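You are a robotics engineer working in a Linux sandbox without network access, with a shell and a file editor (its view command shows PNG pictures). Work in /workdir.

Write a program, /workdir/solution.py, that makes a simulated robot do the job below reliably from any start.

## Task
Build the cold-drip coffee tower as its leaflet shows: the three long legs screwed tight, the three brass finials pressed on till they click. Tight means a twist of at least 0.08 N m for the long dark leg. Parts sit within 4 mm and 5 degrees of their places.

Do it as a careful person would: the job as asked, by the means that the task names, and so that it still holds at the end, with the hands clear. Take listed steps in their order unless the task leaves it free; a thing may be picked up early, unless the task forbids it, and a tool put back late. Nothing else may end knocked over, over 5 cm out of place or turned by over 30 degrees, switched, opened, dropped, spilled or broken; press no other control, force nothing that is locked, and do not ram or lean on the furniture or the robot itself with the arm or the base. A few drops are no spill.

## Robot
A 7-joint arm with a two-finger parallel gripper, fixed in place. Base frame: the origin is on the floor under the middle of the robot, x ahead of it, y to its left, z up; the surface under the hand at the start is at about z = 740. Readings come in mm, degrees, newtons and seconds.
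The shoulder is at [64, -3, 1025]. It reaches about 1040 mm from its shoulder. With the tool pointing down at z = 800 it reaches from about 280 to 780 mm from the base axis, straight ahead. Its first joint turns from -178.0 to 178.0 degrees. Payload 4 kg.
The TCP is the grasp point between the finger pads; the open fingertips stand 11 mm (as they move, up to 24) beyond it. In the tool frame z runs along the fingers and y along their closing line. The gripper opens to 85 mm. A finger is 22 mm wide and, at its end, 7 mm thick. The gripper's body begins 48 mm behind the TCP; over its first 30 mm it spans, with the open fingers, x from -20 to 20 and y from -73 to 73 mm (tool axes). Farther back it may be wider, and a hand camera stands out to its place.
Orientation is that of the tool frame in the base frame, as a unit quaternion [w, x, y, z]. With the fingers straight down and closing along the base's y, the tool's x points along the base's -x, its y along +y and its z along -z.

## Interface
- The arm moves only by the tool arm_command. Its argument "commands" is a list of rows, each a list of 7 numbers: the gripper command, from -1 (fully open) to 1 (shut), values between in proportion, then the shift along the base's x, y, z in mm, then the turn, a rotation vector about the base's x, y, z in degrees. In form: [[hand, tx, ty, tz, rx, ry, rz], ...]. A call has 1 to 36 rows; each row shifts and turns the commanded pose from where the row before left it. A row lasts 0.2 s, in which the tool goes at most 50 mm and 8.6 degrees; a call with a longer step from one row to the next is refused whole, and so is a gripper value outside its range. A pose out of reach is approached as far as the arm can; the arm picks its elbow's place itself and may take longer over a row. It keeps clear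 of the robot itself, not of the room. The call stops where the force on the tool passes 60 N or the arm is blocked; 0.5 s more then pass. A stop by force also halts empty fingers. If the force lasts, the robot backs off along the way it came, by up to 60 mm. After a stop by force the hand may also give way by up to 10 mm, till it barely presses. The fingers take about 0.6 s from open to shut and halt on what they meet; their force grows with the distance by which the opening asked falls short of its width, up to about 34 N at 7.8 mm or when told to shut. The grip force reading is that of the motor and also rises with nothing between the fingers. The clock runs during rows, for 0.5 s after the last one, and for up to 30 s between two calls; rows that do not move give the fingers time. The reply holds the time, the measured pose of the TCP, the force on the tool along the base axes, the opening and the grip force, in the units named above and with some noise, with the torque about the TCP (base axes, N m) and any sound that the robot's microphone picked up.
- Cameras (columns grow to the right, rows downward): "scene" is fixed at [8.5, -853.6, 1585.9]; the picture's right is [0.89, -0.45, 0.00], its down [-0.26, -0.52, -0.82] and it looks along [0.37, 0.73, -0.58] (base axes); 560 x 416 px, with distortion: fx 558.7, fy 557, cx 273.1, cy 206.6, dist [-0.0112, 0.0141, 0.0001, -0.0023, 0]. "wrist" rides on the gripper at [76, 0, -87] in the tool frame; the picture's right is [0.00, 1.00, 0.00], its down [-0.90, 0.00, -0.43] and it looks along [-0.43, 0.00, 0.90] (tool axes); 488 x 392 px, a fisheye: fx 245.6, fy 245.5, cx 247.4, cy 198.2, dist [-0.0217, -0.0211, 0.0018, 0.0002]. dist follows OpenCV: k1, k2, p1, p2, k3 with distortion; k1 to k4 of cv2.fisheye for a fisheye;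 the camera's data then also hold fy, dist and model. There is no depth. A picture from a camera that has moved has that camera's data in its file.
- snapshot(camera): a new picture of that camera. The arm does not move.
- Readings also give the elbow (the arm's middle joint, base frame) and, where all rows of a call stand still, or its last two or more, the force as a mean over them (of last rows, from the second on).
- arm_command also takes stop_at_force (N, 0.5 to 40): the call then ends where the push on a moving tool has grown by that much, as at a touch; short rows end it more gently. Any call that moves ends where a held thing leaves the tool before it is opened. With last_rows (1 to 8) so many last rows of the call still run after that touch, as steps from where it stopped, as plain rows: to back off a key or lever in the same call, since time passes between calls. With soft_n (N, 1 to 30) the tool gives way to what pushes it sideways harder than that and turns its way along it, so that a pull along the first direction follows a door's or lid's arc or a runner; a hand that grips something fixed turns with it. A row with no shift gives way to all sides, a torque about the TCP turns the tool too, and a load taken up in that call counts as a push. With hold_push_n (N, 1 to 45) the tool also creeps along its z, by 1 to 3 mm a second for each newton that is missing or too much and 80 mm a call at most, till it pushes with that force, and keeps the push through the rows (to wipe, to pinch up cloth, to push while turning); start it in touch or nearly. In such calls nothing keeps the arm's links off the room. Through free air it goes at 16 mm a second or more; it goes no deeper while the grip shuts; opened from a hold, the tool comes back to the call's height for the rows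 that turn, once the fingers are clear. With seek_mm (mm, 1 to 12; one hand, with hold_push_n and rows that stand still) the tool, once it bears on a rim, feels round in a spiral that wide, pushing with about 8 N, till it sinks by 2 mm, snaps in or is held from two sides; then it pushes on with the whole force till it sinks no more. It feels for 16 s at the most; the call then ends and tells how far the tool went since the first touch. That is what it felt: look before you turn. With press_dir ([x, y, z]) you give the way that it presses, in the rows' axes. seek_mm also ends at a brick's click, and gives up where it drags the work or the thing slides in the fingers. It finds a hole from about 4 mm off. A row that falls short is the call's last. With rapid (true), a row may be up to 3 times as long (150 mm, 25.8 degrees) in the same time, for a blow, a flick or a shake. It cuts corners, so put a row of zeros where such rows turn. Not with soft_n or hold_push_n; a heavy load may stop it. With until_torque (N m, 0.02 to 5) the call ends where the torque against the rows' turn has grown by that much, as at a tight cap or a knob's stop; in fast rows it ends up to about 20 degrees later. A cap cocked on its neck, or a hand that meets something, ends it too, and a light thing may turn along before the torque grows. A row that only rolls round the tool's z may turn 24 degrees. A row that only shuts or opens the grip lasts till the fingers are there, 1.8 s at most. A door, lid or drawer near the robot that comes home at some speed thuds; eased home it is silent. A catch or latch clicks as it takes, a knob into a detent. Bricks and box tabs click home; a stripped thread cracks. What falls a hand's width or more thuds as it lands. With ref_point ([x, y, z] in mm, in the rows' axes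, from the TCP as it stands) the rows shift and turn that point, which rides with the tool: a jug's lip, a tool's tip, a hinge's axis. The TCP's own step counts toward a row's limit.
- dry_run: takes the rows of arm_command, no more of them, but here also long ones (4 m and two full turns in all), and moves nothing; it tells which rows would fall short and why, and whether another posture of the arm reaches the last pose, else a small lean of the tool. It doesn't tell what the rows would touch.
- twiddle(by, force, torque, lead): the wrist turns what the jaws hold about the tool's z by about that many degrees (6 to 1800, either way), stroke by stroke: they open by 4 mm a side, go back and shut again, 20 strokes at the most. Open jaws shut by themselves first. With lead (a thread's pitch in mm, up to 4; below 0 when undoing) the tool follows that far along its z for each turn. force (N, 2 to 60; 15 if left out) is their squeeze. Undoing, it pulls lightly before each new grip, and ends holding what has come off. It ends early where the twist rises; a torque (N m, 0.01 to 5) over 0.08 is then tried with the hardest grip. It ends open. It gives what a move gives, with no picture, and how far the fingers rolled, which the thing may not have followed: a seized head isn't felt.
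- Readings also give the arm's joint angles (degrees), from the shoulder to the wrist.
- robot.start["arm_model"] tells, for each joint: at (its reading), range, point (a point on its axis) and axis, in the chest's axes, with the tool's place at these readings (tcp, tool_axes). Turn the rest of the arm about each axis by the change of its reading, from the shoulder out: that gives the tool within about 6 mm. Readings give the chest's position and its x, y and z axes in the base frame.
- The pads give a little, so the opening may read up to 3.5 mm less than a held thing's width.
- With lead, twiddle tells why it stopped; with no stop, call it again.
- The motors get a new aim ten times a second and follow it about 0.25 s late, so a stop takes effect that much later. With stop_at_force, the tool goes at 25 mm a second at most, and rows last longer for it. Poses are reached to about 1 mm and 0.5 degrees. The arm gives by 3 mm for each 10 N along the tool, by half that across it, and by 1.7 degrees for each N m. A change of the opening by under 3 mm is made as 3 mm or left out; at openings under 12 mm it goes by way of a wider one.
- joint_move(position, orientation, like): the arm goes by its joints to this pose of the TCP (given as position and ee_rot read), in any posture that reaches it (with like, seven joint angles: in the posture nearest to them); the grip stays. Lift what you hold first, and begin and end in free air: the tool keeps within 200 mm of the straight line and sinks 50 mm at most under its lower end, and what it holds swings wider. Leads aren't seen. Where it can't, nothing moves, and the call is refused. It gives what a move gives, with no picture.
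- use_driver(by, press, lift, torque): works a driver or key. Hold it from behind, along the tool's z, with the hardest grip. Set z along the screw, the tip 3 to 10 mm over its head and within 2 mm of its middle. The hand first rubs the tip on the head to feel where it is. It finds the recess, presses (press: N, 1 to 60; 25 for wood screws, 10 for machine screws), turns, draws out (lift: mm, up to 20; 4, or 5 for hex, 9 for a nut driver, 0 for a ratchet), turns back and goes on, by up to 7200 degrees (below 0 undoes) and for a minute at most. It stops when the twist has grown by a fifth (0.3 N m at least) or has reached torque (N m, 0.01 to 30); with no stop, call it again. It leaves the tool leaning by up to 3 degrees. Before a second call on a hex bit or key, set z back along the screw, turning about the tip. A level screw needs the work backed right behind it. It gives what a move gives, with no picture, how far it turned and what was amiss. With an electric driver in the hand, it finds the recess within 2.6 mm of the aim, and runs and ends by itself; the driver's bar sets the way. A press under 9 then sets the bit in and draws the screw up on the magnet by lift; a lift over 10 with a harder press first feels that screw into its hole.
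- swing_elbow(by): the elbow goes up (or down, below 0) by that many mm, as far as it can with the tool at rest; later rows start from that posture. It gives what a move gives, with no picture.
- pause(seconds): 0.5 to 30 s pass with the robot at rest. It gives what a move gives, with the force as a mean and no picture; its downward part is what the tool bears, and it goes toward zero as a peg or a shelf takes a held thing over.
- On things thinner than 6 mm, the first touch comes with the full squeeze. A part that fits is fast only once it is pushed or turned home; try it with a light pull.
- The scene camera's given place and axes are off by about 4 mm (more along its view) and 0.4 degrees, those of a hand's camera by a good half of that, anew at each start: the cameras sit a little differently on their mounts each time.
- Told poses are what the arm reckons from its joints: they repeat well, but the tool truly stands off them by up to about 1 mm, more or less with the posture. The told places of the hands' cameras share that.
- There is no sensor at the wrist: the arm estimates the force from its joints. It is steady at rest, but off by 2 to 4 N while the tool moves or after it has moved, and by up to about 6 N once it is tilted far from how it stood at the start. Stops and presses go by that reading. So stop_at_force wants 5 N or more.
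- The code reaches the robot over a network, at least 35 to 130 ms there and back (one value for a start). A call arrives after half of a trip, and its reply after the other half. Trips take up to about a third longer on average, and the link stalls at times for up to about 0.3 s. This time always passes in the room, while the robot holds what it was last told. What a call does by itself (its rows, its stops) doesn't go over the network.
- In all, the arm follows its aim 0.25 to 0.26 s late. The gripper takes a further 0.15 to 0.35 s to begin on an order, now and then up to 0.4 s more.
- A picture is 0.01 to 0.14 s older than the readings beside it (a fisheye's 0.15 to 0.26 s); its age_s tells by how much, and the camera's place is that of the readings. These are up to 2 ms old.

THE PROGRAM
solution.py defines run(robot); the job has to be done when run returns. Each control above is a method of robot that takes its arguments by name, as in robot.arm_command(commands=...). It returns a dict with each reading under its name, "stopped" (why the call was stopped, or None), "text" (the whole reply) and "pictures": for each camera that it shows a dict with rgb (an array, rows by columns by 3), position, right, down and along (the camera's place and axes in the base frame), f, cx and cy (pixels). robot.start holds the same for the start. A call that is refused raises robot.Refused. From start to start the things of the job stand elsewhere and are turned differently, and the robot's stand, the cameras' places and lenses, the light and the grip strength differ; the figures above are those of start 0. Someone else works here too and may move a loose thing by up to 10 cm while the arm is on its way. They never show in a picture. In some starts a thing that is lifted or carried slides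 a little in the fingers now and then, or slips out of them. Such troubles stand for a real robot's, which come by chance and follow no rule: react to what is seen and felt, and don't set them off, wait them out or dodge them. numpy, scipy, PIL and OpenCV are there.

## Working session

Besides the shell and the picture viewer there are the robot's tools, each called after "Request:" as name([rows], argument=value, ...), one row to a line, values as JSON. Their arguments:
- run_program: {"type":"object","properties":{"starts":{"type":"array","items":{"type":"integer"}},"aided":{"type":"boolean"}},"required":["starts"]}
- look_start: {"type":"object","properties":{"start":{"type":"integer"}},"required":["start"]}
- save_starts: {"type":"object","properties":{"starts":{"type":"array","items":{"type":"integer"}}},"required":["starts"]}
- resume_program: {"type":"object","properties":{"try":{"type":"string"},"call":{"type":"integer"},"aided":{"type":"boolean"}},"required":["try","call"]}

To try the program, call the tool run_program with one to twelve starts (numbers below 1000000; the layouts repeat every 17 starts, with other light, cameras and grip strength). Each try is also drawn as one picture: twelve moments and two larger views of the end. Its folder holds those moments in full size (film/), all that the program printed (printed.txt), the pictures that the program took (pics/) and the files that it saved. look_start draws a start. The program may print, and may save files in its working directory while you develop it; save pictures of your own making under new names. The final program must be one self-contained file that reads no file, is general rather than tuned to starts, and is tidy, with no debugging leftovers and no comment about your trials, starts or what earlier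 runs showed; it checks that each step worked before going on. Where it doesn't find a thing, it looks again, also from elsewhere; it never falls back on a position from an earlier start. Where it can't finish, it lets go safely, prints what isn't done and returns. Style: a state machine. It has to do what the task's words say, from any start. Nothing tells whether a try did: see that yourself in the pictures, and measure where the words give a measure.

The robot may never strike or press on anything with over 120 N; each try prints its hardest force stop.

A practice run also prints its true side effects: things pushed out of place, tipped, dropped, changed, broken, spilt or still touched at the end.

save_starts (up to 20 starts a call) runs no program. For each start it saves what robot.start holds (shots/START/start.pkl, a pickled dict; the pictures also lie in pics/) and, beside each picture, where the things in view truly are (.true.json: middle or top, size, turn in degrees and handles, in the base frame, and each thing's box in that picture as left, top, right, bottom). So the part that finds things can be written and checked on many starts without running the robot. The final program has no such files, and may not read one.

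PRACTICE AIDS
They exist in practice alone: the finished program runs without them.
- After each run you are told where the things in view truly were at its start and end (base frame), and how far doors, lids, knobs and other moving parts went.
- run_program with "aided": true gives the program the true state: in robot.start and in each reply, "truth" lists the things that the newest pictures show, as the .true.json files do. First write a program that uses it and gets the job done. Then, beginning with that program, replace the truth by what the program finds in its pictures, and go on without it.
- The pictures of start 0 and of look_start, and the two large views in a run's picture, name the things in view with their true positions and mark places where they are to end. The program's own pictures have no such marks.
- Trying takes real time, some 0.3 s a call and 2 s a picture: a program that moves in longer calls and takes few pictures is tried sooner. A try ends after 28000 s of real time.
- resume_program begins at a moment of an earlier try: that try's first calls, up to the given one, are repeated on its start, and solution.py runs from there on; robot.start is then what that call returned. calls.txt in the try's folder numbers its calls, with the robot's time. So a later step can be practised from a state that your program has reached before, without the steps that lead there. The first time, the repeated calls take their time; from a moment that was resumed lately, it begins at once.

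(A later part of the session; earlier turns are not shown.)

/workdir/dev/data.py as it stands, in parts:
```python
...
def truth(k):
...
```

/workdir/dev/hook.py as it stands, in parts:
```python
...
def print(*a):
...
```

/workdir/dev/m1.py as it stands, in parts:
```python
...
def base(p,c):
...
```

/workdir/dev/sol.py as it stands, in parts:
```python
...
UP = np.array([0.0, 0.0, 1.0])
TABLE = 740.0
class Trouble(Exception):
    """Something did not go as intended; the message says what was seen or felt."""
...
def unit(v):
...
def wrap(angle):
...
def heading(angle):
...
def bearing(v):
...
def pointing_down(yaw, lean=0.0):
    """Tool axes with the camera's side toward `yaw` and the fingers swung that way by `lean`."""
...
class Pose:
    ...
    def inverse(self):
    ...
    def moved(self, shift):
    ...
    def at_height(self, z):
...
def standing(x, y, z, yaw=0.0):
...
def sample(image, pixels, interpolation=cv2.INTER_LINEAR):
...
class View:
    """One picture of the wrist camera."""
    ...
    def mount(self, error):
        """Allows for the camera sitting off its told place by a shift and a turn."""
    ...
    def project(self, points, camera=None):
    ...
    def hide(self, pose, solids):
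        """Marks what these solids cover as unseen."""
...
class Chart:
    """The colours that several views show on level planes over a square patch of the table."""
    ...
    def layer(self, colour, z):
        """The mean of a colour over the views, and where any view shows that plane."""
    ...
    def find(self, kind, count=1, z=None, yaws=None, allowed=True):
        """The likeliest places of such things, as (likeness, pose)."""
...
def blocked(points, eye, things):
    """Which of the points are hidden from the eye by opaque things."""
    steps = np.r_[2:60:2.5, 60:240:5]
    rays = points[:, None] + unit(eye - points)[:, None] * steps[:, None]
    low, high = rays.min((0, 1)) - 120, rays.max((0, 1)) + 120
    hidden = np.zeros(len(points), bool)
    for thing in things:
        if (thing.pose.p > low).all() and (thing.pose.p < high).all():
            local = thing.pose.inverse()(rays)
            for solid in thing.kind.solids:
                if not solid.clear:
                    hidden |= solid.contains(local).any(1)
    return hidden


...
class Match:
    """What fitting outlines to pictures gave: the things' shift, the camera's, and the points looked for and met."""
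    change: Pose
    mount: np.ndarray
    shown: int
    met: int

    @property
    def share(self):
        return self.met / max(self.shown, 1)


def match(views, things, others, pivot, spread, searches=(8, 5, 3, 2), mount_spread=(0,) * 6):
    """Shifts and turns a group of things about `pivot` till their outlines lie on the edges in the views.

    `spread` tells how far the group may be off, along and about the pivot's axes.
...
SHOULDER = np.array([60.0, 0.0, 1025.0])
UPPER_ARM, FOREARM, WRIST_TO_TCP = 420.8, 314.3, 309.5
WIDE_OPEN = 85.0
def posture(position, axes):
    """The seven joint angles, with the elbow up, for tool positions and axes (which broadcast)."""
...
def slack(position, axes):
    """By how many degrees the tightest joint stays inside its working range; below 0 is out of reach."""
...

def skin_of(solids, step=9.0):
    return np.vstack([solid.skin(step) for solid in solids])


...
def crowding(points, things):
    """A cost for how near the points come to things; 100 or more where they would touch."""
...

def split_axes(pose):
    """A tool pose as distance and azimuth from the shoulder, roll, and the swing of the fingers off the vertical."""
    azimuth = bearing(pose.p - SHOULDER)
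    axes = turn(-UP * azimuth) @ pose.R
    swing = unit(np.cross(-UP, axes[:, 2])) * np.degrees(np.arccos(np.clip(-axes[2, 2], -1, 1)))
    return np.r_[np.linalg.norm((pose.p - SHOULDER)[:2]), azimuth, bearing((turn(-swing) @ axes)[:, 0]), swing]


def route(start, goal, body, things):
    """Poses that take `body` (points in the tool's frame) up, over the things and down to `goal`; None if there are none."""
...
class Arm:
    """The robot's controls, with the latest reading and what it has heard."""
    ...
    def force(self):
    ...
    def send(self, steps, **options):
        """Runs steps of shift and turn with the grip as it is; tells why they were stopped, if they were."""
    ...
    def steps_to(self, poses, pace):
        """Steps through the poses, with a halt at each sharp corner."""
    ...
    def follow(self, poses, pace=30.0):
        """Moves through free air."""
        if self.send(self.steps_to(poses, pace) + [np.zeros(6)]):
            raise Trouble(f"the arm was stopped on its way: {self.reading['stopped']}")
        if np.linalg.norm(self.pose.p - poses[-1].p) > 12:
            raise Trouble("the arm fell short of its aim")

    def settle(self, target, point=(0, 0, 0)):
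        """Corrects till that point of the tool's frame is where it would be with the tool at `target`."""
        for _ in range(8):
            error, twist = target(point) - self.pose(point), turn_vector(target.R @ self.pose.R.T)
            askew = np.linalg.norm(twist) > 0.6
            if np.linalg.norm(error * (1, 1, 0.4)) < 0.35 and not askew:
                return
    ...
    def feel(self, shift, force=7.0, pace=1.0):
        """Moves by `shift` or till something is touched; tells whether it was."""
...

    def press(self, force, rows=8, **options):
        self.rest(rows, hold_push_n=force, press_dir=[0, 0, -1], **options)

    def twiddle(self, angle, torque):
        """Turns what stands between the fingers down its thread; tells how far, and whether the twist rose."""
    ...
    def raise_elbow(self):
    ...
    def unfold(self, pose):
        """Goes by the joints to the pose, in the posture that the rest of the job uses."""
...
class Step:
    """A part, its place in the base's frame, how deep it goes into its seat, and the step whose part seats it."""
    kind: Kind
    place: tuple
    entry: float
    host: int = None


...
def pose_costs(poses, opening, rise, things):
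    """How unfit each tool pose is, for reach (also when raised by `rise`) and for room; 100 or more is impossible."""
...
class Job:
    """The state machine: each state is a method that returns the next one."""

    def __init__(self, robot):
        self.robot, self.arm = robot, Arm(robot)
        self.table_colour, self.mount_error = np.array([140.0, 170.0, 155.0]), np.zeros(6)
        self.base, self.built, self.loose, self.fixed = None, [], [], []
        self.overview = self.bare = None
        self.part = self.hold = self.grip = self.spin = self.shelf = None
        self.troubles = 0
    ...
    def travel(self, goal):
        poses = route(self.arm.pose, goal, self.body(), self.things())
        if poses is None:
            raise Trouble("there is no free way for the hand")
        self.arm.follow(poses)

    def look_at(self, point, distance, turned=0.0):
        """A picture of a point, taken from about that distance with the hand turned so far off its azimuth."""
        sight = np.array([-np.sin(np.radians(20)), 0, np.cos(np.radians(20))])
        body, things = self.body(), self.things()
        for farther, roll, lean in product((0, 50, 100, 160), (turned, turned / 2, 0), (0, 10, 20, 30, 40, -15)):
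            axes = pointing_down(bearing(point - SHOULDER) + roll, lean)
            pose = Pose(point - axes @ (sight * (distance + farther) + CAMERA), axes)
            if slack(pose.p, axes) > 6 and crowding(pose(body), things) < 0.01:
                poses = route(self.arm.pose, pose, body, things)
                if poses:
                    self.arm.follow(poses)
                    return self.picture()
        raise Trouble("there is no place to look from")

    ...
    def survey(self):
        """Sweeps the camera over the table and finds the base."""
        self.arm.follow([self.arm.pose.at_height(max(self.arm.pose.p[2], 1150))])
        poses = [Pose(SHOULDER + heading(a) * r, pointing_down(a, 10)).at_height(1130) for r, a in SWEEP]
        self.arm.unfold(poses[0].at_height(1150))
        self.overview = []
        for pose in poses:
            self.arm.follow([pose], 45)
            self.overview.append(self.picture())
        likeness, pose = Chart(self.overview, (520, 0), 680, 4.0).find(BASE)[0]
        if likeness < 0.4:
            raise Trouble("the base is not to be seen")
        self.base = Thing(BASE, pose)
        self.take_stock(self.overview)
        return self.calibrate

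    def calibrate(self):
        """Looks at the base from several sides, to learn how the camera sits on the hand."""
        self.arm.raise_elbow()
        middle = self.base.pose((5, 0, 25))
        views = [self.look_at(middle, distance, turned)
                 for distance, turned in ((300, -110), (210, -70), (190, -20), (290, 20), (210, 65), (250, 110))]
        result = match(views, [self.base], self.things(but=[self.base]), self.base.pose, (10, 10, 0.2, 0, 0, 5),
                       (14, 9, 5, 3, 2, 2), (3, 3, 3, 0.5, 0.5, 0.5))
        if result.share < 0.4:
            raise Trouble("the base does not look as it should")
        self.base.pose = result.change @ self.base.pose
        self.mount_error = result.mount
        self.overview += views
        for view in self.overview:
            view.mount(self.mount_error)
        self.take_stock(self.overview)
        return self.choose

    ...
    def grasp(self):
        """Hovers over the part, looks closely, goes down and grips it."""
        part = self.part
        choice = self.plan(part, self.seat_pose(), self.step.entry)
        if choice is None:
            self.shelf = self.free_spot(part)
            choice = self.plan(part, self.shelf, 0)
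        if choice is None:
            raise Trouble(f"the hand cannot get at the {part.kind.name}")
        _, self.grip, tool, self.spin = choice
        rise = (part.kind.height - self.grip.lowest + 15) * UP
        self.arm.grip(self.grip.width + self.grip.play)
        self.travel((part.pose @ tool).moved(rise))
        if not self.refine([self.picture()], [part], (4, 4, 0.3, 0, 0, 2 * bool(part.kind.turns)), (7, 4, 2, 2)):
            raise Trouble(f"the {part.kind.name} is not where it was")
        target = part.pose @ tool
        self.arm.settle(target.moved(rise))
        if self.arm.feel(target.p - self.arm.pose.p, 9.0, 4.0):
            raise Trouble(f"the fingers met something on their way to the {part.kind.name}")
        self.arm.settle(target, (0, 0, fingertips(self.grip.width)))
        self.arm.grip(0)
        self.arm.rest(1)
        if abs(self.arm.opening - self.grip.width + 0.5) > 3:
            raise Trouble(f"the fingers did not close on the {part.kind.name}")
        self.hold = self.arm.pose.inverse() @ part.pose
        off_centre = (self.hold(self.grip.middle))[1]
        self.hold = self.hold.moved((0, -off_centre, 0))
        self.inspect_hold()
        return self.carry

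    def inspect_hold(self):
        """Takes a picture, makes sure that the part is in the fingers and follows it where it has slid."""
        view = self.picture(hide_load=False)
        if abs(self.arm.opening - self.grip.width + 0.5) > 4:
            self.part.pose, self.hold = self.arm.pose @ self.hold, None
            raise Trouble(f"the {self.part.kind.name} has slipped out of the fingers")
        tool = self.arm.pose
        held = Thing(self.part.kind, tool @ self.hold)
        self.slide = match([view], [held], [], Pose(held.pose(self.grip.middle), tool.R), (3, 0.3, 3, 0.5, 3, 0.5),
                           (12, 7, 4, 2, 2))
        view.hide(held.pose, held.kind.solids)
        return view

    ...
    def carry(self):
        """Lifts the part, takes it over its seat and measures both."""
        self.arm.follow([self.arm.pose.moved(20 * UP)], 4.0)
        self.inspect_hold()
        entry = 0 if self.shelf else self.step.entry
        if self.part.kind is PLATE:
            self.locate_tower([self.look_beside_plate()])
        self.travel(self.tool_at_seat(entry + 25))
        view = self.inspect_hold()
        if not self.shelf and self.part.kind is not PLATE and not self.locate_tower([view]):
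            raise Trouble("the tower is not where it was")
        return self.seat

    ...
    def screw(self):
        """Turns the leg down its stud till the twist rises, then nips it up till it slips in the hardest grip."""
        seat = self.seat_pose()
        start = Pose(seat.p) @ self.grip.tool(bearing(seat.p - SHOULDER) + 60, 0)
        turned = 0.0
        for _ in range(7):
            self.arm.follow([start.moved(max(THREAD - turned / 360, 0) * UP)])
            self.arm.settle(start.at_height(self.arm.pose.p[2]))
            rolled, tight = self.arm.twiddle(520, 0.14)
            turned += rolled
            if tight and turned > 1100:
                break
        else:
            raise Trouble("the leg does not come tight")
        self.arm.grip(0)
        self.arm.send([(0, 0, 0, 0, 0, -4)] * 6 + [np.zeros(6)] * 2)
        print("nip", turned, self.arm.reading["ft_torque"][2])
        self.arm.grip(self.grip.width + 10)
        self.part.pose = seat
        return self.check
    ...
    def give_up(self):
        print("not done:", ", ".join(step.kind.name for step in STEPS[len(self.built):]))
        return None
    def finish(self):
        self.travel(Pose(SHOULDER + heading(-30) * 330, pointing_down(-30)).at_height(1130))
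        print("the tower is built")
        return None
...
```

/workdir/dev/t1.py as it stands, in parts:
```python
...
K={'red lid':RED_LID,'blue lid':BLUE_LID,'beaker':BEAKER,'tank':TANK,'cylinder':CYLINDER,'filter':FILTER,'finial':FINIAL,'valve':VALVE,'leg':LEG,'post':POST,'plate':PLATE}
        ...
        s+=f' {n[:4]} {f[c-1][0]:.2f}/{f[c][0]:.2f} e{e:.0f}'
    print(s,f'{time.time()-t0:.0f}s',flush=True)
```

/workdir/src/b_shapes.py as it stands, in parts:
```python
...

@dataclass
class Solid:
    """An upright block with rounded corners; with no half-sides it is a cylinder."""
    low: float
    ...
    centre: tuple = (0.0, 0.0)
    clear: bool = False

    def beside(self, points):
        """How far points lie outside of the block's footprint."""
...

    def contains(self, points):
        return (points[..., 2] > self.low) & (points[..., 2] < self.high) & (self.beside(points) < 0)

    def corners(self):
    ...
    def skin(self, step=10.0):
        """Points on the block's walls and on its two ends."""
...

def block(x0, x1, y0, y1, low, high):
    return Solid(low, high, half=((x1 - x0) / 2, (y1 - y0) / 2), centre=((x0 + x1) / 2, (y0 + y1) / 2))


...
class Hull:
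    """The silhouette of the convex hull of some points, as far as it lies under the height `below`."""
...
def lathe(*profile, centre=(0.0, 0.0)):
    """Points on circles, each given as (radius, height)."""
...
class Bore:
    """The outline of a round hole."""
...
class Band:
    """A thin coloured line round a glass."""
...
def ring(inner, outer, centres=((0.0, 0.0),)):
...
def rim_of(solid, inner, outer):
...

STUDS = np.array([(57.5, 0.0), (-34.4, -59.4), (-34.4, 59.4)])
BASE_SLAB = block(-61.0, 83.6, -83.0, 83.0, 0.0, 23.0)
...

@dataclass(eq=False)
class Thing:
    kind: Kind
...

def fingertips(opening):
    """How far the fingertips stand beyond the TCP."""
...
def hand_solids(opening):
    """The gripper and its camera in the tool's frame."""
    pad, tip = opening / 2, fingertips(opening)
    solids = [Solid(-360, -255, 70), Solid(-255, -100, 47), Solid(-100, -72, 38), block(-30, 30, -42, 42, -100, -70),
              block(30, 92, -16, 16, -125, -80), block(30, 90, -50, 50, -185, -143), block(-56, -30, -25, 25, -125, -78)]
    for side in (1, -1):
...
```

View /workdir/tmp/a.png

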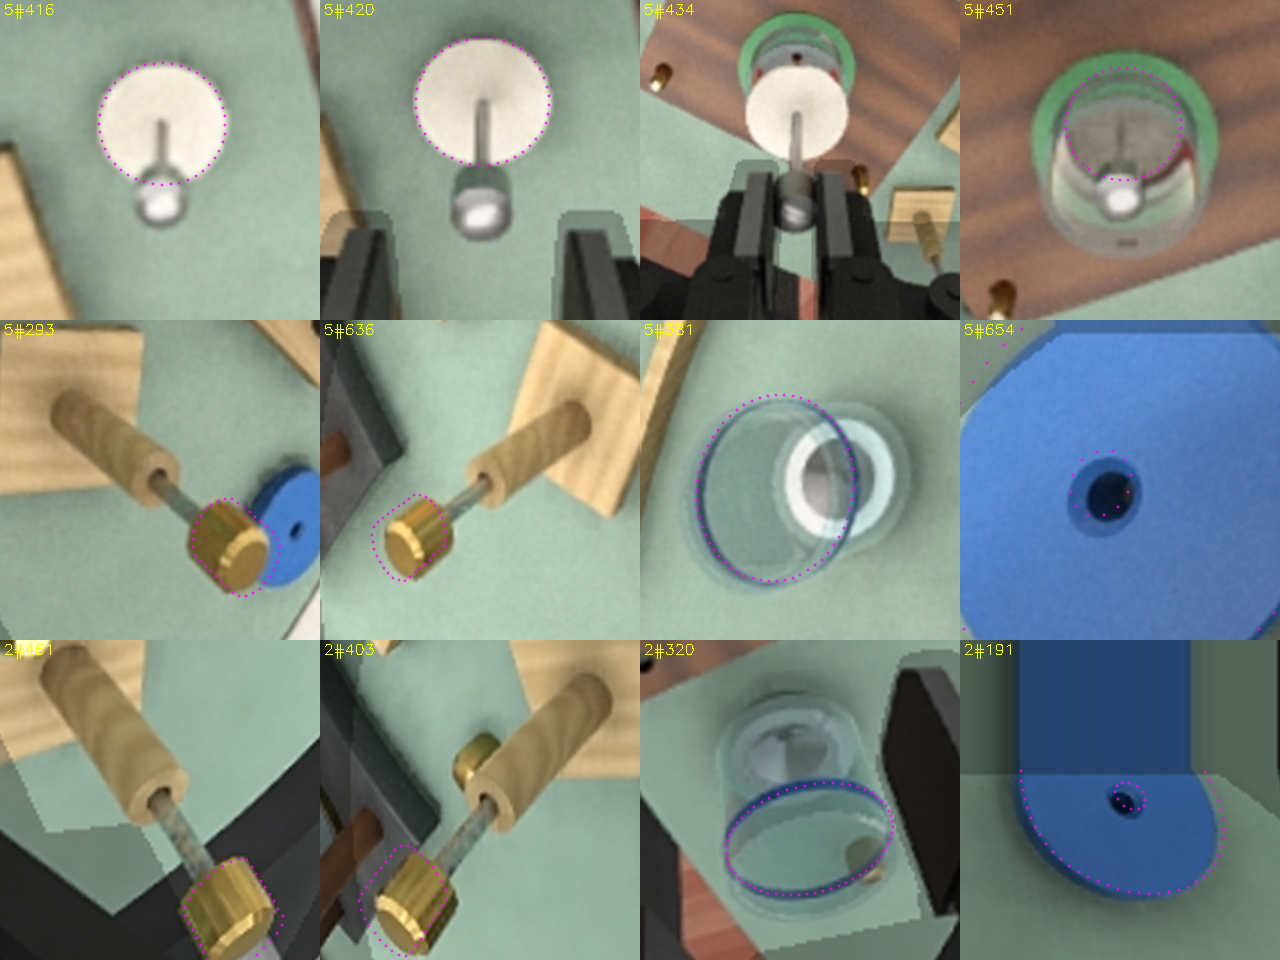

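```bash
cd /workdir; python - <<'E'
s=open('src/b_shapes.py').read()
s=s.replace('''    """An upright block with rounded corners; with no half-sides it is a cylinder."""''','''    """An upright block with rounded corners; with no half-sides it is a cylinder. One can see through its `hole`."""''')
s=s.replace("    clear: bool = False\n","    hole: float = 0.0\n")
s=s.replace('''    def contains(self, points):
        return (points[..., 2] > self.low) & (points[..., 2] < self.high) & (self.beside(points) < 0)
''','''    def hides(self, points):
        return ((points[..., 2] > self.low) & (points[..., 2] < self.high) & (self.beside(points) < 0)
                & (np.hypot(points[..., 0], points[..., 1]) >= self.hole))
''')
s=s.replace('''def block(x0, x1, y0, y1, low, high):
    return Solid(low, high, half=((x1 - x0) / 2, (y1 - y0) / 2), centre=((x0 + x1) / 2, (y0 + y1) / 2))
''','''def block(x0, x1, y0, y1, low, high, hole=0.0):
    return Solid(low, high, half=((x1 - x0) / 2, (y1 - y0) / 2), centre=((x0 + x1) / 2, (y0 + y1) / 2), hole=hole)


def glass(low, high, radius):
    return Solid(low, high, radius, hole=radius)


def skin_of(solids, step=9.0):
    return np.vstack([solid.skin(step) for solid in solids])
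''')
a=s.index('STUDS = np.array'); b=s.index('def fingertips')
s=s[:a]+'''STUDS = ((58.0, 0.0), (-35.0, -60.0), (-35.0, 60.0))
BASE_SLAB = block(-62.4, 85.5, -85.0, 85.0, 8.0, 21.2)
PLATE_SLAB = block(-49.8, 73.0, -74.9, 74.9, 0.0, 8.2, hole=24.0)
RACK_SLAB = block(-58.0, 58.0, -82.0, 82.0, 0.0, 14.0)
STAND_SLAB = block(-30.0, 30.0, -30.0, 30.0, 0.0, 12.0)

BASE = Kind(
    "base", [BASE_SLAB, glass(23, 31, 34)] + [Solid(23, 34, 2.5, centre=stud) for stud in STUDS],
    [Hull("grey", BASE_SLAB.corners(), 100), Hull("brass", lathe((33.8, 23), (33.8, 30.6)), 56), Bore("brass", 31, 23, 30.6)]
    + [Hull("brass", lathe((2.5, 23), (2.5, 34.2), centre=stud), 16) for stud in STUDS],
    [("brass", 27, ring(30, 34), 0.7), ("grey", 23, ring(40, 54), 0.8), ("grey", 23, rim_of(BASE_SLAB, -14, -4), 0.95),
     ("table", 16, rim_of(BASE_SLAB, 6, 16), 0.9)], turns=360)
RACK = Kind(
    "rack", [RACK_SLAB], [Hull("wood", RACK_SLAB.corners(), 80)],
    [("wood", 14, rim_of(RACK_SLAB, -14, -3), 0.9), ("wood", 14, rim_of(RACK_SLAB, -60, -14), 0.6),
     ("table", 10, rim_of(RACK_SLAB, 6, 16), 0.85)], turns=180)
STAND = Kind(
    "stand", [STAND_SLAB, Solid(12, 72, 8)], [Hull("wood", STAND_SLAB.corners(), 60)],
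    [("wood", 12, rim_of(STAND_SLAB, -14, -3), 0.9), ("table", 8, rim_of(STAND_SLAB, 6, 14), 0.85),
     ("wood", 55, ring(0, 5), 0.7)], turns=90)
LEAFLET = Kind(
    "leaflet", [block(32 * k - 4, 32 * k + 32, -215, 215, 0, 66 * (k + 1)) for k in range(4)], [],
    [("not table", 0, rim_of(block(6, 30, -200, 200, 0, 0), -99, 0), 0.98),
     ("white", 0, rim_of(block(2, 14, -200, 200, 0, 0), -99, 0), 0.7),
     ("table", 0, rim_of(block(-30, -6, -200, 200, 0, 0), -99, 0), 0.9),
     ("table", 0, ring(0, 10, ((6, -228), (6, 228))), 0.8)], turns=360)
PLATE = Kind(
    "walnut plate", [PLATE_SLAB],
    [Hull("walnut", PLATE_SLAB.corners(), 100), Bore("walnut", 24.1, 0, 8.2)]
    + [Bore("walnut", 4.5, 8, 8, stud) for stud in STUDS],
    [("walnut", 8, rim_of(PLATE_SLAB, -14, -3), 0.98), ("not walnut", 5, ring(0, 19), 0.95),
     ("walnut", 8, ring(29, 44), 0.95), ("not walnut", 5, rim_of(PLATE_SLAB, 5, 15), 0.95)], 758.0, 360)
LEG = Kind(
    "long leg", [Solid(0, 115, 9), Solid(115, 141, 4)],
    [Hull("dark", lathe((8.85, 0), (8.85, 115)), 56, 114.9), Hull("brass", lathe((3.85, 119), (3.85, 137.7), (2.2, 141)), 20)],
    [("walnut", 108, ring(0, 5), 0.7), ("dark", 70, ring(0, 5), 0.8), ("dark", 30, ring(0, 5), 0.8),
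     ("brass", 132, ring(0, 2.5), 0.5), ("not walnut", 90, ring(16, 22), 0.6)], 754.0)
POST = Kind(
    "short post", [Solid(0, 85, 9), Solid(85, 104, 4)],
    [Hull("black", lathe((8.8, 0), (8.8, 85)), 50, 84.9), Hull("brass", lathe((3.85, 87), (3.85, 100), (2.2, 104)), 18)],
    [("black", 72, ring(0, 5), 0.7), ("black", 45, ring(0, 5), 0.7), ("black", 20, ring(0, 5), 0.7),
     ("brass", 98, ring(0, 2.5), 0.4), ("not black", 60, ring(16, 22), 0.6)], 754.0)
BEAKER = Kind(
    "red banded beaker", [glass(0, 75, 29)], [Band("red line", 29.0, 62.9)],
    [("red line", 63, ring(27.5, 30.5), 0.45), ("not red line", 63, ring(0, 22), 0.9),
     ("not red", 63, ring(20, 36), 0.8), ("table", 20, ring(40, 54), 0.6)])
TANK = Kind(
    "blue banded tank", [glass(0, 12, 23.5), glass(12, 80, 30)], [Band("blue line", 30.0, 67.0)],
    [("blue line", 67, ring(28.5, 31.5), 0.45), ("not table", 10, ring(0, 20), 0.6),
     ("not blue", 12, ring(0, 26), 0.8), ("table", 20, ring(40, 54), 0.6)])
CYLINDER = Kind(
    "green flanged cylinder", [glass(0, 58, 23.3), glass(20, 24, 29)], [Hull("green", lathe((29, 20.1), (29, 24.1)), 60)],
    [("green", 22, ring(24, 28.5), 0.6), ("not green", 22, ring(34, 40), 0.9), ("not green", 22, ring(0, 16), 0.8)])
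RED_LID = Kind(
    "red funnel lid", [Solid(0, 6, 26), Solid(6, 15, 29)],
    [Hull("red", lathe((26.2, 0), (29.1, 11), (29.1, 15)), 60), Bore("red", 5.9, 0, 0)],
    [("red", 13, ring(12, 26), 0.95), ("not red", 11, ring(35, 42), 0.9), ("table", 11, ring(37, 44), 0.3)])
BLUE_LID = Kind(
    "blue lid", [Solid(0, 6, 26), Solid(6, 15, 30)],
    [Hull("blue", lathe((26, 0), (30, 12), (30, 14.5)), 60), Bore("blue", 3.4, 13, 13)],
    [("blue", 15, ring(9, 27), 0.95), ("not blue", 11, ring(36, 43), 0.9), ("table", 11, ring(38, 45), 0.3)])
FILTER = Kind(
    "filter disc", [Solid(0, 6, 19), Solid(6, 56, 1.5), Solid(56, 70, 6.5)],
    [Hull("white", lathe((19.3, 5), (19.3, 5.5)), 44), Hull("not table", lathe((6.5, 56), (6.5, 66), (4, 70)), 24)],
    [("white", 5, ring(5, 16), 0.85), ("not white", 5, ring(23, 29), 0.9), ("table", 5, ring(24, 30), 0.6)])
FINIAL = Kind(
    "brass finial", [Solid(0, 20, 9.5)], [Hull("brass", lathe((9.15, 0), (9.15, 12.5), (7.8, 17.5), (5.8, 20)), 36)],
    [("brass", 10, ring(0, 7), 0.85), ("not brass", 10, ring(16, 22), 0.9), ("table", 10, ring(17, 24), 0.6)])
VALVE = Kind(
    "valve pin", [Solid(0, 88, 2.5), Solid(88, 105, 9)],
    [Hull("brass", lathe((9, 88), (9, 103), (7, 105)), 36), Hull("not table", lathe((2.5, 4), (2.5, 80)), 30, 79.9)],
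    [("brass", 97, ring(0, 6), 0.8), ("not brass", 97, ring(15, 21), 0.6), ("wood", 0, ring(14, 26), 0.8)], 752.0)


@dataclass(eq=False)
class Thing:
    kind: Kind
    pose: Pose

    def obstacles(self):
        """Upright solids that take in the thing, each with its frame."""
        if self.pose.tilt < 6:
            return [(standing(*self.pose.p, self.pose.yaw), solid) for solid in self.kind.solids]
        frame = standing(*self.pose.p, bearing(self.pose.R[:, 2]))
        points = (frame.inverse() @ self.pose)(skin_of(self.kind.solids))
        return [(frame, block(*np.c_[points.min(0), points.max(0)].ravel()))]

    @property
    def middle(self):
        return self.pose((0, 0, self.kind.height / 2))


'''+s[b:]
s=s.replace("Solid(-360, -255, 70)","Solid(-360, -255, 65)").replace("block(30, 90, -50, 50, -185, -143)","block(30, 82, -48, 48, -172, -130)")
open('src/b_shapes.py','w').write(s)

s=open('src/c_sight.py').read()
s=s.replace('''                if not solid.clear:
                    hidden |= solid.contains(local).any(1)''','''                hidden |= solid.hides(local).any(1)''')
open('src/c_sight.py','w').write(s)

s=open('src/d_arm.py').read()
s=s.replace('''def skin_of(solids, step=9.0):
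    return np.vstack([solid.skin(step) for solid in solids])
''','''def forearm_skin(positions, axes):
    """Points on the underside of the forearm, for each tool pose."""
    azimuth, shoulder = posture(positions, axes).T[:2]
    pitch = np.radians(shoulder)[:, None]
    elbow = SHOULDER + UPPER_ARM * (heading(azimuth) * np.sin(pitch) + UP * np.cos(pitch))
    wrist = positions - WRIST_TO_TCP * axes[:, :, 2]
    side = heading(azimuth + 90)
    under = unit(np.cross(side, wrist - elbow))
    return np.stack([wrist + share * (elbow - wrist) + 58 * (side * x + under * y)
                     for share in np.linspace(0, 0.8, 12) for x, y, _ in heading(np.arange(0, 181, 30))], 1)
''')
s=s.replace('''def split_axes(pose):''','''def pose_costs(poses, body, things, rise=0.0):
    """How unfit each tool pose is, for reach (also when raised by `rise`) and for room; 100 or more is impossible."""
    places, axes = np.array([pose.p for pose in poses]), np.array([pose.R for pose in poses])
    room = np.minimum(slack(places, axes), slack(places + rise * UP, axes))
    cost = 100.0 * (room < 1) + 3 * np.maximum(1 - room / 22, 0) ** 2 + (posture(places, axes)[:, 6] / 100) ** 2
    usable = cost < 100
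    if usable.any():
        places, axes = places[usable], axes[usable]
        points = places[:, None] + body @ axes.transpose(0, 2, 1)
        cost[usable] += (crowding(points, things) + crowding(forearm_skin(places, axes), things)
                         + 100 * (points[..., 2].min(1) < TABLE + 0.5))
    return cost


def split_axes(pose):''')
s=s.replace('''        if self.send(self.steps_to(poses, pace) + [np.zeros(6)]):
            raise Trouble(f"the arm was stopped on its way: {self.reading['stopped']}")
        if np.linalg.norm(self.pose.p - poses[-1].p) > 12:
            raise Trouble("the arm fell short of its aim")
''','''        if self.send(self.steps_to(poses, pace) + [np.zeros(6)]):
            raise Trouble(f"the arm was stopped on its way: {self.reading['stopped']}")
        if np.linalg.norm(self.pose.p - poses[-1].p) > 12:
            raise Trouble("the arm fell short of its aim")

    def rise(self, height, pace=15.0):
        """Goes straight up, by that much or as far as the arm reaches."""
        here, heights = self.pose, np.linspace(0, height, 12)
        within = slack(here.p + np.outer(heights, UP), here.R) > -3
        self.follow([here.moved(heights[within].max(initial=0) * UP)], pace)
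''')
s=s.replace('''    def press(self, force, rows=8, **options):
        self.rest(rows, hold_push_n=force, press_dir=[0, 0, -1], **options)
''','''    def press(self, force):
        self.rest(8, hold_push_n=force, press_dir=[0, 0, -1])

    def ease_off(self):
        """Takes back what the arm still presses down with."""
        self.send([(0, 0, 0.3 * max(self.force[2] - 2, 0), 0, 0, 0)])
''')
open('src/d_arm.py','w').write(s)
E
cat > src/e_scene.py <<'E'


# ---------------------------------------------------------------- the tower, and what is where

@dataclass
class Step:
    """A part, its place in the base's frame, how deep it goes into its seat, and the step whose part seats it."""
    kind: Kind
    place: tuple
    entry: float
    host: int = None


STEPS = [
    *(Step(LEG, (*stud, 23), 12) for stud in STUDS),
    Step(BEAKER, (0, 0, 23), 8),
    Step(RED_LID, (0, 0, 92), 6, 3),
    Step(PLATE, (0, 0, 138), 26),
    Step(CYLINDER, (0, 0, 126), 20, 5),
    Step(FILTER, (0, 0, 130), 54, 6),
    *(Step(POST, (*stud, 146), 18, k) for k, stud in enumerate(STUDS)),
    Step(PLATE, (0, 0, 231), 19),
    *(Step(FINIAL, (*stud, 239.5), 11, 8 + k) for k, stud in enumerate(STUDS)),
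    Step(TANK, (0, 0, 227), 12, 11),
    Step(BLUE_LID, (0, 0, 301), 6, 15),
    Step(VALVE, (0, 0, 232), 85, 16),
]


class Scene:
    """The base, the parts built onto it, those still loose, and the other things on the table."""

    def __init__(self):
        self.base, self.built, self.loose, self.others = None, [], [], []
        self.table = None

    @property
    def tower(self):
        return [self.base, *self.built] if self.base else []

    @property
    def step(self):
        return STEPS[len(self.built)]

    @property
    def host(self):
        return None if self.step.host is None else self.built[self.step.host]

    def things(self, but=()):
        return [thing for thing in self.tower + self.loose + self.others if thing not in but]

    def seat(self):
        """Where the next part belongs."""
        pose = self.base.pose @ Pose(self.step.place)
        return Pose([*self.host.pose.p[:2], pose.p[2]], pose.R) if self.host else pose

    def fit(self, views, group, spread, searches=(9, 5, 3, 2)):
        pivot = standing(*group[-1].pose.p)
        return match(views, group, self.things(but=group), pivot, spread, searches)

    def refine(self, views, thing, spread=(8, 8, 0, 0, 0, 4), searches=(9, 5, 3, 2)):
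        """Moves a thing to where the views show it; tells whether they do."""
        result = self.fit(views, [thing], np.multiply(spread, (1, 1, 1, 1, 1, bool(thing.kind.turns))), searches)
        if result.good:
            thing.pose = result.change @ thing.pose
        return result.good

    def follow_tower(self, views, searches=(9, 5, 3, 2)):
        """Moves the tower to where the views show its upper parts; tells whether they do."""
        level = max(thing.pose.p[2] for thing in self.tower) - 100
        upper = [thing for thing in self.tower if thing.pose.p[2] + thing.kind.height > level]
        result = self.fit(views, upper, (8, 8, 0, 0, 0, 4), searches)
        if result.good:
            for thing in self.tower:
                thing.pose = result.change @ thing.pose
        return result.good

    def find_tower(self, views):
        """Searches the views for the tower, by its top plate or else by its base."""
        top = [thing for thing in self.tower if thing.kind in (BASE, PLATE)][-1]
        likeness, pose = Chart(views, top.pose.p, 260, 3.0).find(top.kind, z=top.pose.p[2])[0]
        if likeness < 0.3:
            return False
        change = pose @ top.pose.inverse()
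        for thing in self.tower:
            thing.pose = change @ thing.pose
        return self.follow_tower(views, (14, 9, 5, 3, 2))

    def room(self, xy, but=()):
        """How far places on the table lie from all known things."""
        points = np.insert(xy, 2, TABLE, axis=-1)
        return np.min([solid.beside(frame.inverse()(points)) for thing in self.things(but)
                       for frame, solid in thing.obstacles()], axis=0)

    def nearest_views(self, views, thing):
        showing = [view for view in views if sample(view.open, view.project([[thing.middle]]))[0, 0] > 0.99]
        return sorted(showing, key=lambda view: np.linalg.norm(view.camera.p - thing.middle))[:3]

    def find_others(self, views):
        """Finds the rack, the stand and the leaflet, and notes where the table is bare."""
        self.table = Chart(views, self.base.pose.p, 600, 4.0)
        facing = self.base.pose.yaw + np.arange(-30, 31, 3)
        for kind, yaws in ((RACK, None), (STAND, None), (LEAFLET, facing)):
            likeness, pose = self.table.find(kind, yaws=yaws)[0]
            if likeness > 0.4:
                self.others = [thing for thing in self.others if thing.kind is not kind] + [Thing(kind, pose)]

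    def drop_gone(self, views, things):
        """Follows loose things that the views show, and forgets those that they show to be gone."""
        for thing in things:
            result = self.fit(self.nearest_views(views, thing), [thing], (4, 4, 0, 0, 0, 2 * bool(thing.kind.turns)))
            if result.shown >= 25 and not result.good:
                self.loose.remove(thing)

    def find_missing(self, views):
        """Searches the views for the parts that are neither built in nor known."""
        to_do = [step.kind for step in STEPS[len(self.built):]]
        fine, coarse = (Chart(views, self.base.pose.p, 560, cell) for cell in (2.0, 4.0))
        for kind in (PLATE, LEG, POST, VALVE, RED_LID, BLUE_LID, CYLINDER, FILTER, BEAKER, TANK, FINIAL):
            wanted = to_do.count(kind) - sum(thing.kind is kind for thing in self.loose)
            if wanted <= 0:
                continue
            chart = coarse if kind is PLATE else fine
            holders = [thing for thing in self.others if (kind, thing.kind) in ((LEG, RACK), (POST, RACK), (VALVE, STAND))]
            found = []
            for likeness, pose in chart.find(kind, wanted + 2, allowed=self.room(chart.xy, but=holders) > 4):
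                thing = Thing(kind, pose)
                if likeness > 0.3 and self.refine(self.nearest_views(views, thing), thing, searches=(6, 4, 2)):
                    found.append(thing)
            self.loose += found[:wanted]

    def free_spots(self, part):
        """Bare places on the table that are well within reach, the best first."""
        xy, size = self.table.xy, int((part.kind.reach + 30) / 2)
        bare = cv2.blur(self.table.layer("table", TABLE)[0], (size, size)) > 0.9
        room = self.room(xy, but=[part]) - part.kind.reach
        cost = (np.linalg.norm(xy - part.pose.p[:2], axis=-1) / 10 + np.maximum(80 - room, 0) + 1000 * (~bare | (room < 20))
                + np.maximum(np.abs(np.linalg.norm(xy - SHOULDER[:2], axis=-1) - 470) - 120, 0))
        for _ in range(4):
            if cost.min() < 1000:
                spot = xy[np.unravel_index(cost.argmin(), cost.shape)]
                cost = cost + 1000 * (np.linalg.norm(xy - spot, axis=-1) < 70)
                yield standing(*spot, TABLE, part.pose.yaw)
E
cat > src/f_plan.py <<'E'


# ---------------------------------------------------------------- choosing a grip

@dataclass
class Grip:
    """A way to hold a thing: the point between the pads and the lowest level of the fingertips, in the thing's frame."""
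    middle: tuple
    lowest: float
    width: float
    play: float = 20.0
    yaws: tuple = tuple(range(0, 360, 15))
    cost: float = 0.0

    def tool(self, yaw, lean):
        axes, a = pointing_down(yaw, lean), np.radians(lean)
        depth = (self.middle[2] - self.lowest - 11 * abs(np.sin(a))) / np.cos(a)
        return Pose(self.middle + axes[:, 2] * (depth - fingertips(self.width)), axes)


GRIPS = {
    LEG: [Grip((0, 0, 98), 79, 18)],
    POST: [Grip((0, 0, 68), 49, 18)],
    BEAKER: [Grip((0, 0, 64), 52, 57.5, 18)],
    TANK: [Grip((0, 0, 69), 57, 60, 18)],
    CYLINDER: [Grip((0, 0, 45), 30, 46, 18)],
    RED_LID: [Grip((0, 0, 12), 7.5, 57.5, 18)],
    BLUE_LID: [Grip((0, 0, 12), 7.5, 60, 18)],
    FILTER: [Grip((0, 0, 63), 57, 13)],
    FINIAL: [Grip((0, 0, 9), 2.6, 19, 16)],
    VALVE: [Grip((0, 0, 98), 91, 18)],
    PLATE: [Grip((0, -48.2, 4), -4, 52, 14, (0, 180)), Grip((0, 48.2, 4), -4, 52, 14, (0, 180)),
            Grip((-35.6, 0, 5), 0.5, 28, 12, (90, 270), 3.0)],
}
LEANS = (0, 8, -8, 15, -15, 22, -22, 30, -30)


@dataclass
class Plan:
    """The grip, the tool's pose in the part's frame, and by how much the part is turned in its seat."""
    grip: Grip
    tool: Pose
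    spin: float


def clutter(scene, part, grip, tool):
    """A cost for the outer fingertip at a plate coming down where the table was not seen to be bare."""
    if part.kind is not PLATE:
        return 0.0
    outward = unit(part.pose.R @ np.multiply(grip.middle, (1, 1, 0)))
    spot = tool((0, 0, fingertips(grip.width))) + outward * (grip.width / 2 + grip.play / 2 + 6)
    near = np.linalg.norm(scene.table.xy - spot[:2], axis=-1) < 8
    return 6.0 * (scene.table.layer("table", TABLE + 4)[0][near].sum() < 0.25 * near.sum())


def make_plan(scene, part, seat, entry):
    """The best way to take a part from where it is to a seat; None if there is none."""
    rims = [thing for thing in scene.built[-1:] if thing.kind in (BEAKER, TANK) and thing is scene.host]
    things = scene.things(but=[part, *rims])
    options = []
    for lean, grip in product(LEANS, GRIPS[part.kind]):
        if options and min(option[0] for option in options) < abs(lean) / 8:
            break
        tools = [grip.tool(yaw, lean) for yaw in grip.yaws]
        picks = pose_costs([part.pose @ tool for tool in tools], skin_of(hand_solids(grip.width + grip.play)),
                           scene.things(but=[part]) if part.pose.p[2] < TABLE + 50 else things,
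                           part.kind.height - grip.lowest + 20)
        seats = pose_costs([seat @ tool for tool in tools], skin_of(hand_solids(grip.width + 10)), things, entry + 25)
        for k, tool in enumerate(tools):
            j = k if part.kind.turns else int(seats.argmin())
            cost = picks[k] + seats[j] + grip.cost + abs(lean) / 8 + clutter(scene, part, grip, part.pose @ tool)
            if cost < 100:
                options.append((cost, Plan(grip, tool, grip.yaws[j] - grip.yaws[k])))
    for _, plan in sorted(options, key=lambda option: option[0])[:12]:
        body = np.vstack([skin_of(hand_solids(plan.grip.width)), plan.tool.inverse()(skin_of(part.kind.solids))])
        above = seat @ standing(0, 0, entry + 25, plan.spin) @ plan.tool
        if route(part.pose @ plan.tool, above, body, scene.things(but=[part])):
            return plan
    return None
E
rm src/e_job.py; cat > src/g_job.py <<'E'


# ---------------------------------------------------------------- the job

CAMERA = np.array([76.0, 0.0, -87.0])
SWEEP = [(330, a) for a in (-65, -35, -5, 25, 55)] + [(560, a) for a in (55, 31, 7, -17, -41, -65)]
THREAD = 4.0
PECKS = [np.zeros(3), *(1.3 * heading(np.arange(0, 360, 60))), *(2.6 * heading(np.arange(30, 360, 60)))]
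PATIENCE = 8


def aloft(distance, azimuth):
    """A pose high over the table."""
    return Pose(SHOULDER + heading(azimuth) * distance, pointing_down(azimuth, 10)).at_height(1130)


class Job:
    """The state machine: each state is a method that returns the next one."""

    def __init__(self, robot):
        self.robot, self.arm, self.scene = robot, Arm(robot), Scene()
        self.table_colour, self.mount_error = np.array([140.0, 170.0, 155.0]), None
        self.views = []
        self.part = self.plan = self.shelf = None
        self.hold = self.held_width = None
        self.troubles = 0

    def run(self):
        state = self.survey
        while state:
            try:
                state = state()
            except (Trouble, self.robot.Refused) as trouble:
                print(f"trouble with part {len(self.scene.built) + 1}: {trouble}")
                self.troubles += 1
                state = self.recover if self.troubles <= PATIENCE else self.give_up

    # ---- moving and looking

    def in_the_way(self):
        return self.scene.things(but=[self.part] if self.hold else [])

    def body(self):
        points = skin_of(hand_solids(max(self.arm.opening, 8)))
        return np.vstack([points, self.hold(skin_of(self.part.kind.solids))]) if self.hold else points

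    def travel(self, goal):
        poses = route(self.arm.pose, goal, self.body(), self.in_the_way())
        if poses is None:
            raise Trouble("there is no free way for the hand")
        self.arm.follow(poses)

    def picture(self):
        self.arm.rest()
        view = View(self.robot.snapshot(camera="wrist")["pictures"]["wrist"], self.table_colour)
        self.table_colour = view.table_colour
        if self.mount_error is not None:
            view.mount(self.mount_error)
        view.hide(self.arm.pose, hand_solids(self.arm.opening))
        return view

    def look_at(self, point, distance, turned=0.0, through=()):
        """A picture of a point from about that distance, with the hand turned about so far off its azimuth."""
        sight = np.array([-np.sin(np.radians(20)), 0, np.cos(np.radians(20))])
        poses, costs = [], []
        for farther, roll, lean in product((0, 60, 130), range(-135, 136, 15), (0, 12, 25, 40, -15)):
            axes = pointing_down(bearing(point - SHOULDER) + roll, lean)
            poses.append(Pose(point - axes @ (sight * (distance + farther) + CAMERA), axes))
            costs.append(farther / 40 + abs(roll - turned) / 15 + abs(lean) / 12)
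        body, things = self.body(), self.in_the_way()
        around = point + 14 * heading(np.arange(0, 360, 60))
        for k in np.argsort(costs):
            pose = poses[k]
            if (slack(pose.p, pose.R) > 6 and not blocked(around, pose(CAMERA), self.scene.things(through)).any()
                    and pose_costs([pose], body, things)[0] < 4 and route(self.arm.pose, pose, body, things)):
                self.travel(pose)
                return self.picture()
        raise Trouble("there is no place to look from")

    def take_stock(self):
        """Brings what is known of the table up to date with the latest views."""
        self.scene.drop_gone(self.views, list(self.scene.loose))
        for view, thing in product(self.views, self.scene.built):
            view.hide(thing.pose, [solid for solid in thing.kind.solids if thing.kind in (PLATE, LEG, POST)])
        self.scene.find_missing(self.views)

    # ---- the part in the hand

    def goal(self):
        return self.shelf or self.scene.seat()

    def entry(self):
        return 0.0 if self.shelf else self.scene.step.entry

    def tool_at_goal(self, above):
        return (self.goal() @ standing(0, 0, 0, self.plan.spin) @ self.hold.inverse()).moved(above * UP)

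    def height_over_goal(self):
        return self.arm.pose(self.hold.p)[2] - self.goal().p[2]

    def holds(self):
        return bool(self.hold) and abs(self.arm.opening - self.held_width) < 1.8

    def inspect_hold(self, spread=(1, 0.3, 6, 0.3, 1.5, 1)):
        """Takes a picture, makes sure that the part is in the fingers and follows it where it has slid."""
        view, tool = self.picture(), self.arm.pose
        if not self.holds():
            raise Trouble(f"the {self.part.kind.name} has slipped out of the fingers")
        self.part.pose = tool @ self.hold
        spread = np.multiply(spread, (1, 1, 1, 1, 1, bool(self.part.kind.turns)))
        pivot = Pose(self.part.pose(self.plan.grip.middle), tool.R)
        for searches in ((4, 3, 2, 2), (18, 12, 7, 4, 2, 2)):
            result = match([view], [self.part], self.in_the_way(), pivot, spread, searches)
            if result.share > 0.65 and result.good:
                self.part.pose = result.change @ self.part.pose
                self.hold = tool.inverse() @ self.part.pose
                break
        view.hide(self.part.pose, self.part.kind.solids)
        return view

    def let_go(self):
        self.arm.ease_off()
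        self.part.pose, self.hold = self.arm.pose @ self.hold, None
        self.arm.grip(self.plan.grip.width + 10)

    def clear_part(self):
        """Raises the fingers till they are over the part."""
        top = self.part.pose(skin_of(self.part.kind.solids))[:, 2].max()
        self.arm.rise(max(top + 12 - self.arm.pose(self.body())[:, 2].min(), 10))

    # ---- states

    def survey(self):
        """Sweeps the camera over the table and finds the tower and the parts."""
        self.travel(aloft(330, bearing(self.arm.pose.p - SHOULDER)))
        self.arm.grip(WIDE_OPEN)
        self.arm.unfold(aloft(*SWEEP[0]).moved(20 * UP))
        self.views = []
        for place in SWEEP:
            self.arm.follow([aloft(*place)], 45)
            self.views.append(self.picture())
        if not self.scene.built:
            likeness, pose = Chart(self.views, (520, 0), 680, 4.0).find(BASE)[0]
            if likeness < 0.4:
                raise Trouble("the base is not to be seen")
            self.scene.base = Thing(BASE, pose)
        elif not self.scene.follow_tower(self.views) and not self.scene.find_tower(self.views):
            raise Trouble("the tower is not to be seen")
        self.scene.find_others(self.views)
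        if self.mount_error is None:
            return self.calibrate
        self.take_stock()
        return self.choose

    def calibrate(self):
        """Looks at the base from several sides, to learn how the camera sits on the hand."""
        scene = self.scene
        self.arm.raise_elbow()
        self.take_stock()
        views = [self.look_at(scene.base.pose((5, 0, 30)), distance, turned, [scene.base])
                 for distance, turned in ((300, -105), (210, -75), (190, -15), (290, 15), (210, 60), (250, 105))]
        result = match(views, [scene.base], scene.things(but=[scene.base]), scene.base.pose, (10, 10, 0, 0, 0, 5),
                       (14, 9, 5, 3, 2, 2), (3, 3, 3, 0.5, 0.5, 0.5))
        if result.share < 0.6:
            raise Trouble("the base is not where it was")
        scene.base.pose, self.mount_error = result.change @ scene.base.pose, result.mount
        self.views += views
        for view in self.views:
            view.mount(self.mount_error)
        scene.loose = []
        self.take_stock()
        return self.choose

    def choose(self):
        """Picks out the next part, has a look at it and plans how to take it."""
        scene, self.shelf = self.scene, None
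        if len(scene.built) == len(STEPS):
            return self.finish
        kind, seat = scene.step.kind, scene.seat()
        candidates = [thing for thing in scene.loose if thing.kind is kind]
        if not candidates:
            self.part = None
            raise Trouble(f"no {kind.name} is to be seen")
        self.part = part = min(candidates, key=lambda thing: np.linalg.norm(thing.pose.p - seat.p))
        self.arm.raise_elbow()
        self.arm.grip(WIDE_OPEN)
        if not scene.refine([self.look_at(part.middle, 230 + kind.height / 2, through=[part])], part):
            raise Trouble(f"the {kind.name} is not where it was")
        self.plan = make_plan(scene, part, seat, scene.step.entry)
        spots = scene.free_spots(part)
        while self.plan is None:
            self.shelf = next(spots, None)
            if self.shelf is None:
                raise Trouble(f"the hand cannot get at the {kind.name}")
            self.plan = make_plan(scene, part, self.shelf, 0)
        return self.grasp

    def grasp(self):
        """Hovers over the part, looks closely, goes down and grips it."""
        part, grip = self.part, self.plan.grip
        rise = (part.kind.height - grip.lowest + 15) * UP
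        self.arm.grip(grip.width + grip.play)
        self.travel((part.pose @ self.plan.tool).moved(rise))
        if not self.scene.refine([self.picture()], part, (4, 4, 0, 0, 0, 2), (8, 5, 3, 2)):
            raise Trouble(f"the {part.kind.name} is not where it was")
        target = part.pose @ self.plan.tool
        self.arm.settle(target.moved(rise))
        if self.arm.feel(target.p - self.arm.pose.p, 9.0, 4.0):
            raise Trouble(f"the fingers met something on their way to the {part.kind.name}")
        self.arm.settle(target, (0, 0, fingertips(grip.width)))
        self.arm.grip(grip.width - 5)
        self.arm.rest(1)
        if abs(self.arm.opening - grip.width + 0.3) > 2.5:
            raise Trouble(f"the fingers did not close on the {part.kind.name}")
        hold = self.arm.pose.inverse() @ part.pose
        self.hold, self.held_width = hold.moved((0, -hold(grip.middle)[1], 0)), self.arm.opening
        self.inspect_hold((1.5, 0.3, 0.5, 0.3, 0.5, 2))
        return self.carry

    def carry(self):
        """Lifts the part, takes it over its seat and measures both."""
        self.arm.rise(20, 4.0)
        if self.part.kind is PLATE and not self.shelf:
            aside = -165 * unit(self.scene.base.pose.R @ np.multiply(self.plan.grip.middle, (1, 1, 0)))
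            self.travel(self.tool_at_goal(self.entry() + 70).moved(aside))
            self.find_seat(self.inspect_hold())
        self.travel(self.tool_at_goal(self.entry() + 25))
        view = self.inspect_hold()
        if self.part.kind is not PLATE and not self.shelf:
            self.find_seat(view)
        return self.seat

    def find_seat(self, view):
        if not self.scene.follow_tower([view]):
            raise Trouble("the tower is not where it was")

    def seat(self):
        """Lowers the part into its seat by feel; where it lands on the rim, it tries again a little to the side."""
        rest = THREAD if self.part.kind is LEG and not self.shelf else 0.0
        self.arm.heard = ""
        for peck in PECKS:
            above = self.tool_at_goal(self.entry() + 3).moved(peck)
            self.arm.settle(above, self.hold.p)
            self.arm.feel(-(self.height_over_goal() - rest + 6) * UP)
            if self.height_over_goal() > rest + 2:
                self.arm.press(10)
            if self.height_over_goal() > rest + 2.5:
                self.arm.ease_off()
                self.inspect_hold()
            if not self.holds():
                raise Trouble(f"the {self.part.kind.name} has slipped out of the fingers")
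            if self.height_over_goal() <= rest + 2.5:
                break
            self.arm.rise(self.entry() + 3 - self.height_over_goal(), 4.0)
        else:
            raise Trouble(f"the {self.part.kind.name} does not go into its seat")
        self.let_go()
        if self.shelf:
            self.clear_part()
            return self.search if self.troubles else self.choose
        return {LEG: self.screw, FINIAL: self.snap_on}.get(self.part.kind, self.check)

    def screw(self):
        """Turns the leg down its stud till the twist rises, then nips it up till it slips in the hardest grip."""
        seat, grip = self.scene.seat(), GRIPS[LEG][0]
        start = Pose(seat.p) @ grip.tool(bearing(seat.p - SHOULDER) + 60, 0)
        turned = 0.0
        for _ in range(6):
            above = start.moved(max(THREAD - turned / 360, 0) * UP)
            self.arm.follow([above])
            self.arm.settle(above)
            rolled, tight = self.arm.twiddle(520, 0.14)
            turned += rolled
            if tight and (turned > 1300 or rolled < 20):
                break
        else:
            raise Trouble("the leg does not come tight")
        self.arm.grip(0)
        self.arm.send([(0, 0, 0, 0, 0, -4)] * 6 + [np.zeros(6)] * 2)
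        self.arm.grip(grip.width + 10)
        self.part.pose = seat
        return self.check

    def snap_on(self):
        """Presses the finial with the shut fingertips, harder and harder, till it clicks."""
        self.clear_part()
        self.arm.grip(0)
        above = Pose(self.scene.seat()((0, 0, FINIAL.height + fingertips(0) + 6)), pointing_down(self.arm.pose.yaw))
        self.arm.follow([above.moved(10 * UP)])
        self.arm.settle(above, (0, 0, fingertips(0)))
        self.arm.feel(-12 * UP)
        for _ in range(32):
            if "snap" in self.arm.heard or self.arm.force[2] > 53:
                break
            self.arm.send([(0, 0, -2, 0, 0, 0), np.zeros(6)])
        self.arm.send([(0, 0, 10, 0, 0, 0)] * 4)
        if "snap" not in self.arm.heard:
            raise Trouble("the finial has not clicked")
        return self.check

    def check(self):
        """Looks from two sides whether the part sits where it belongs."""
        scene, part = self.scene, self.part
        self.clear_part()
        self.arm.grip(WIDE_OPEN)
        views = [self.look_at(part.pose((0, 0, part.kind.height)), 180, turned, [part]) for turned in (-45, 45)]
        scene.follow_tower(views, (12, 7, 4, 2))
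        seat = scene.seat()
        part.pose = seat
        if not scene.refine(views, part, (3, 3, 3, 3, 3, 2)):
            raise Trouble(f"the {part.kind.name} is not to be seen in its place")
        off = np.linalg.norm(part.middle - seat((0, 0, part.kind.height / 2)))
        if off > 3.5 or part.pose.tilt > 4:
            raise Trouble(f"the {part.kind.name} sits {off:.0f} mm and {part.pose.tilt:.0f} degrees off its place")
        part.pose = standing(*part.middle[:2], seat.p[2], seat.yaw)
        scene.loose.remove(part)
        scene.built.append(part)
        self.troubles = 0
        return self.choose

    def recover(self):
        """Gets clear, then tries again with what is still in the hand, or looks for what is not."""
        self.arm.rest()
        if self.holds():
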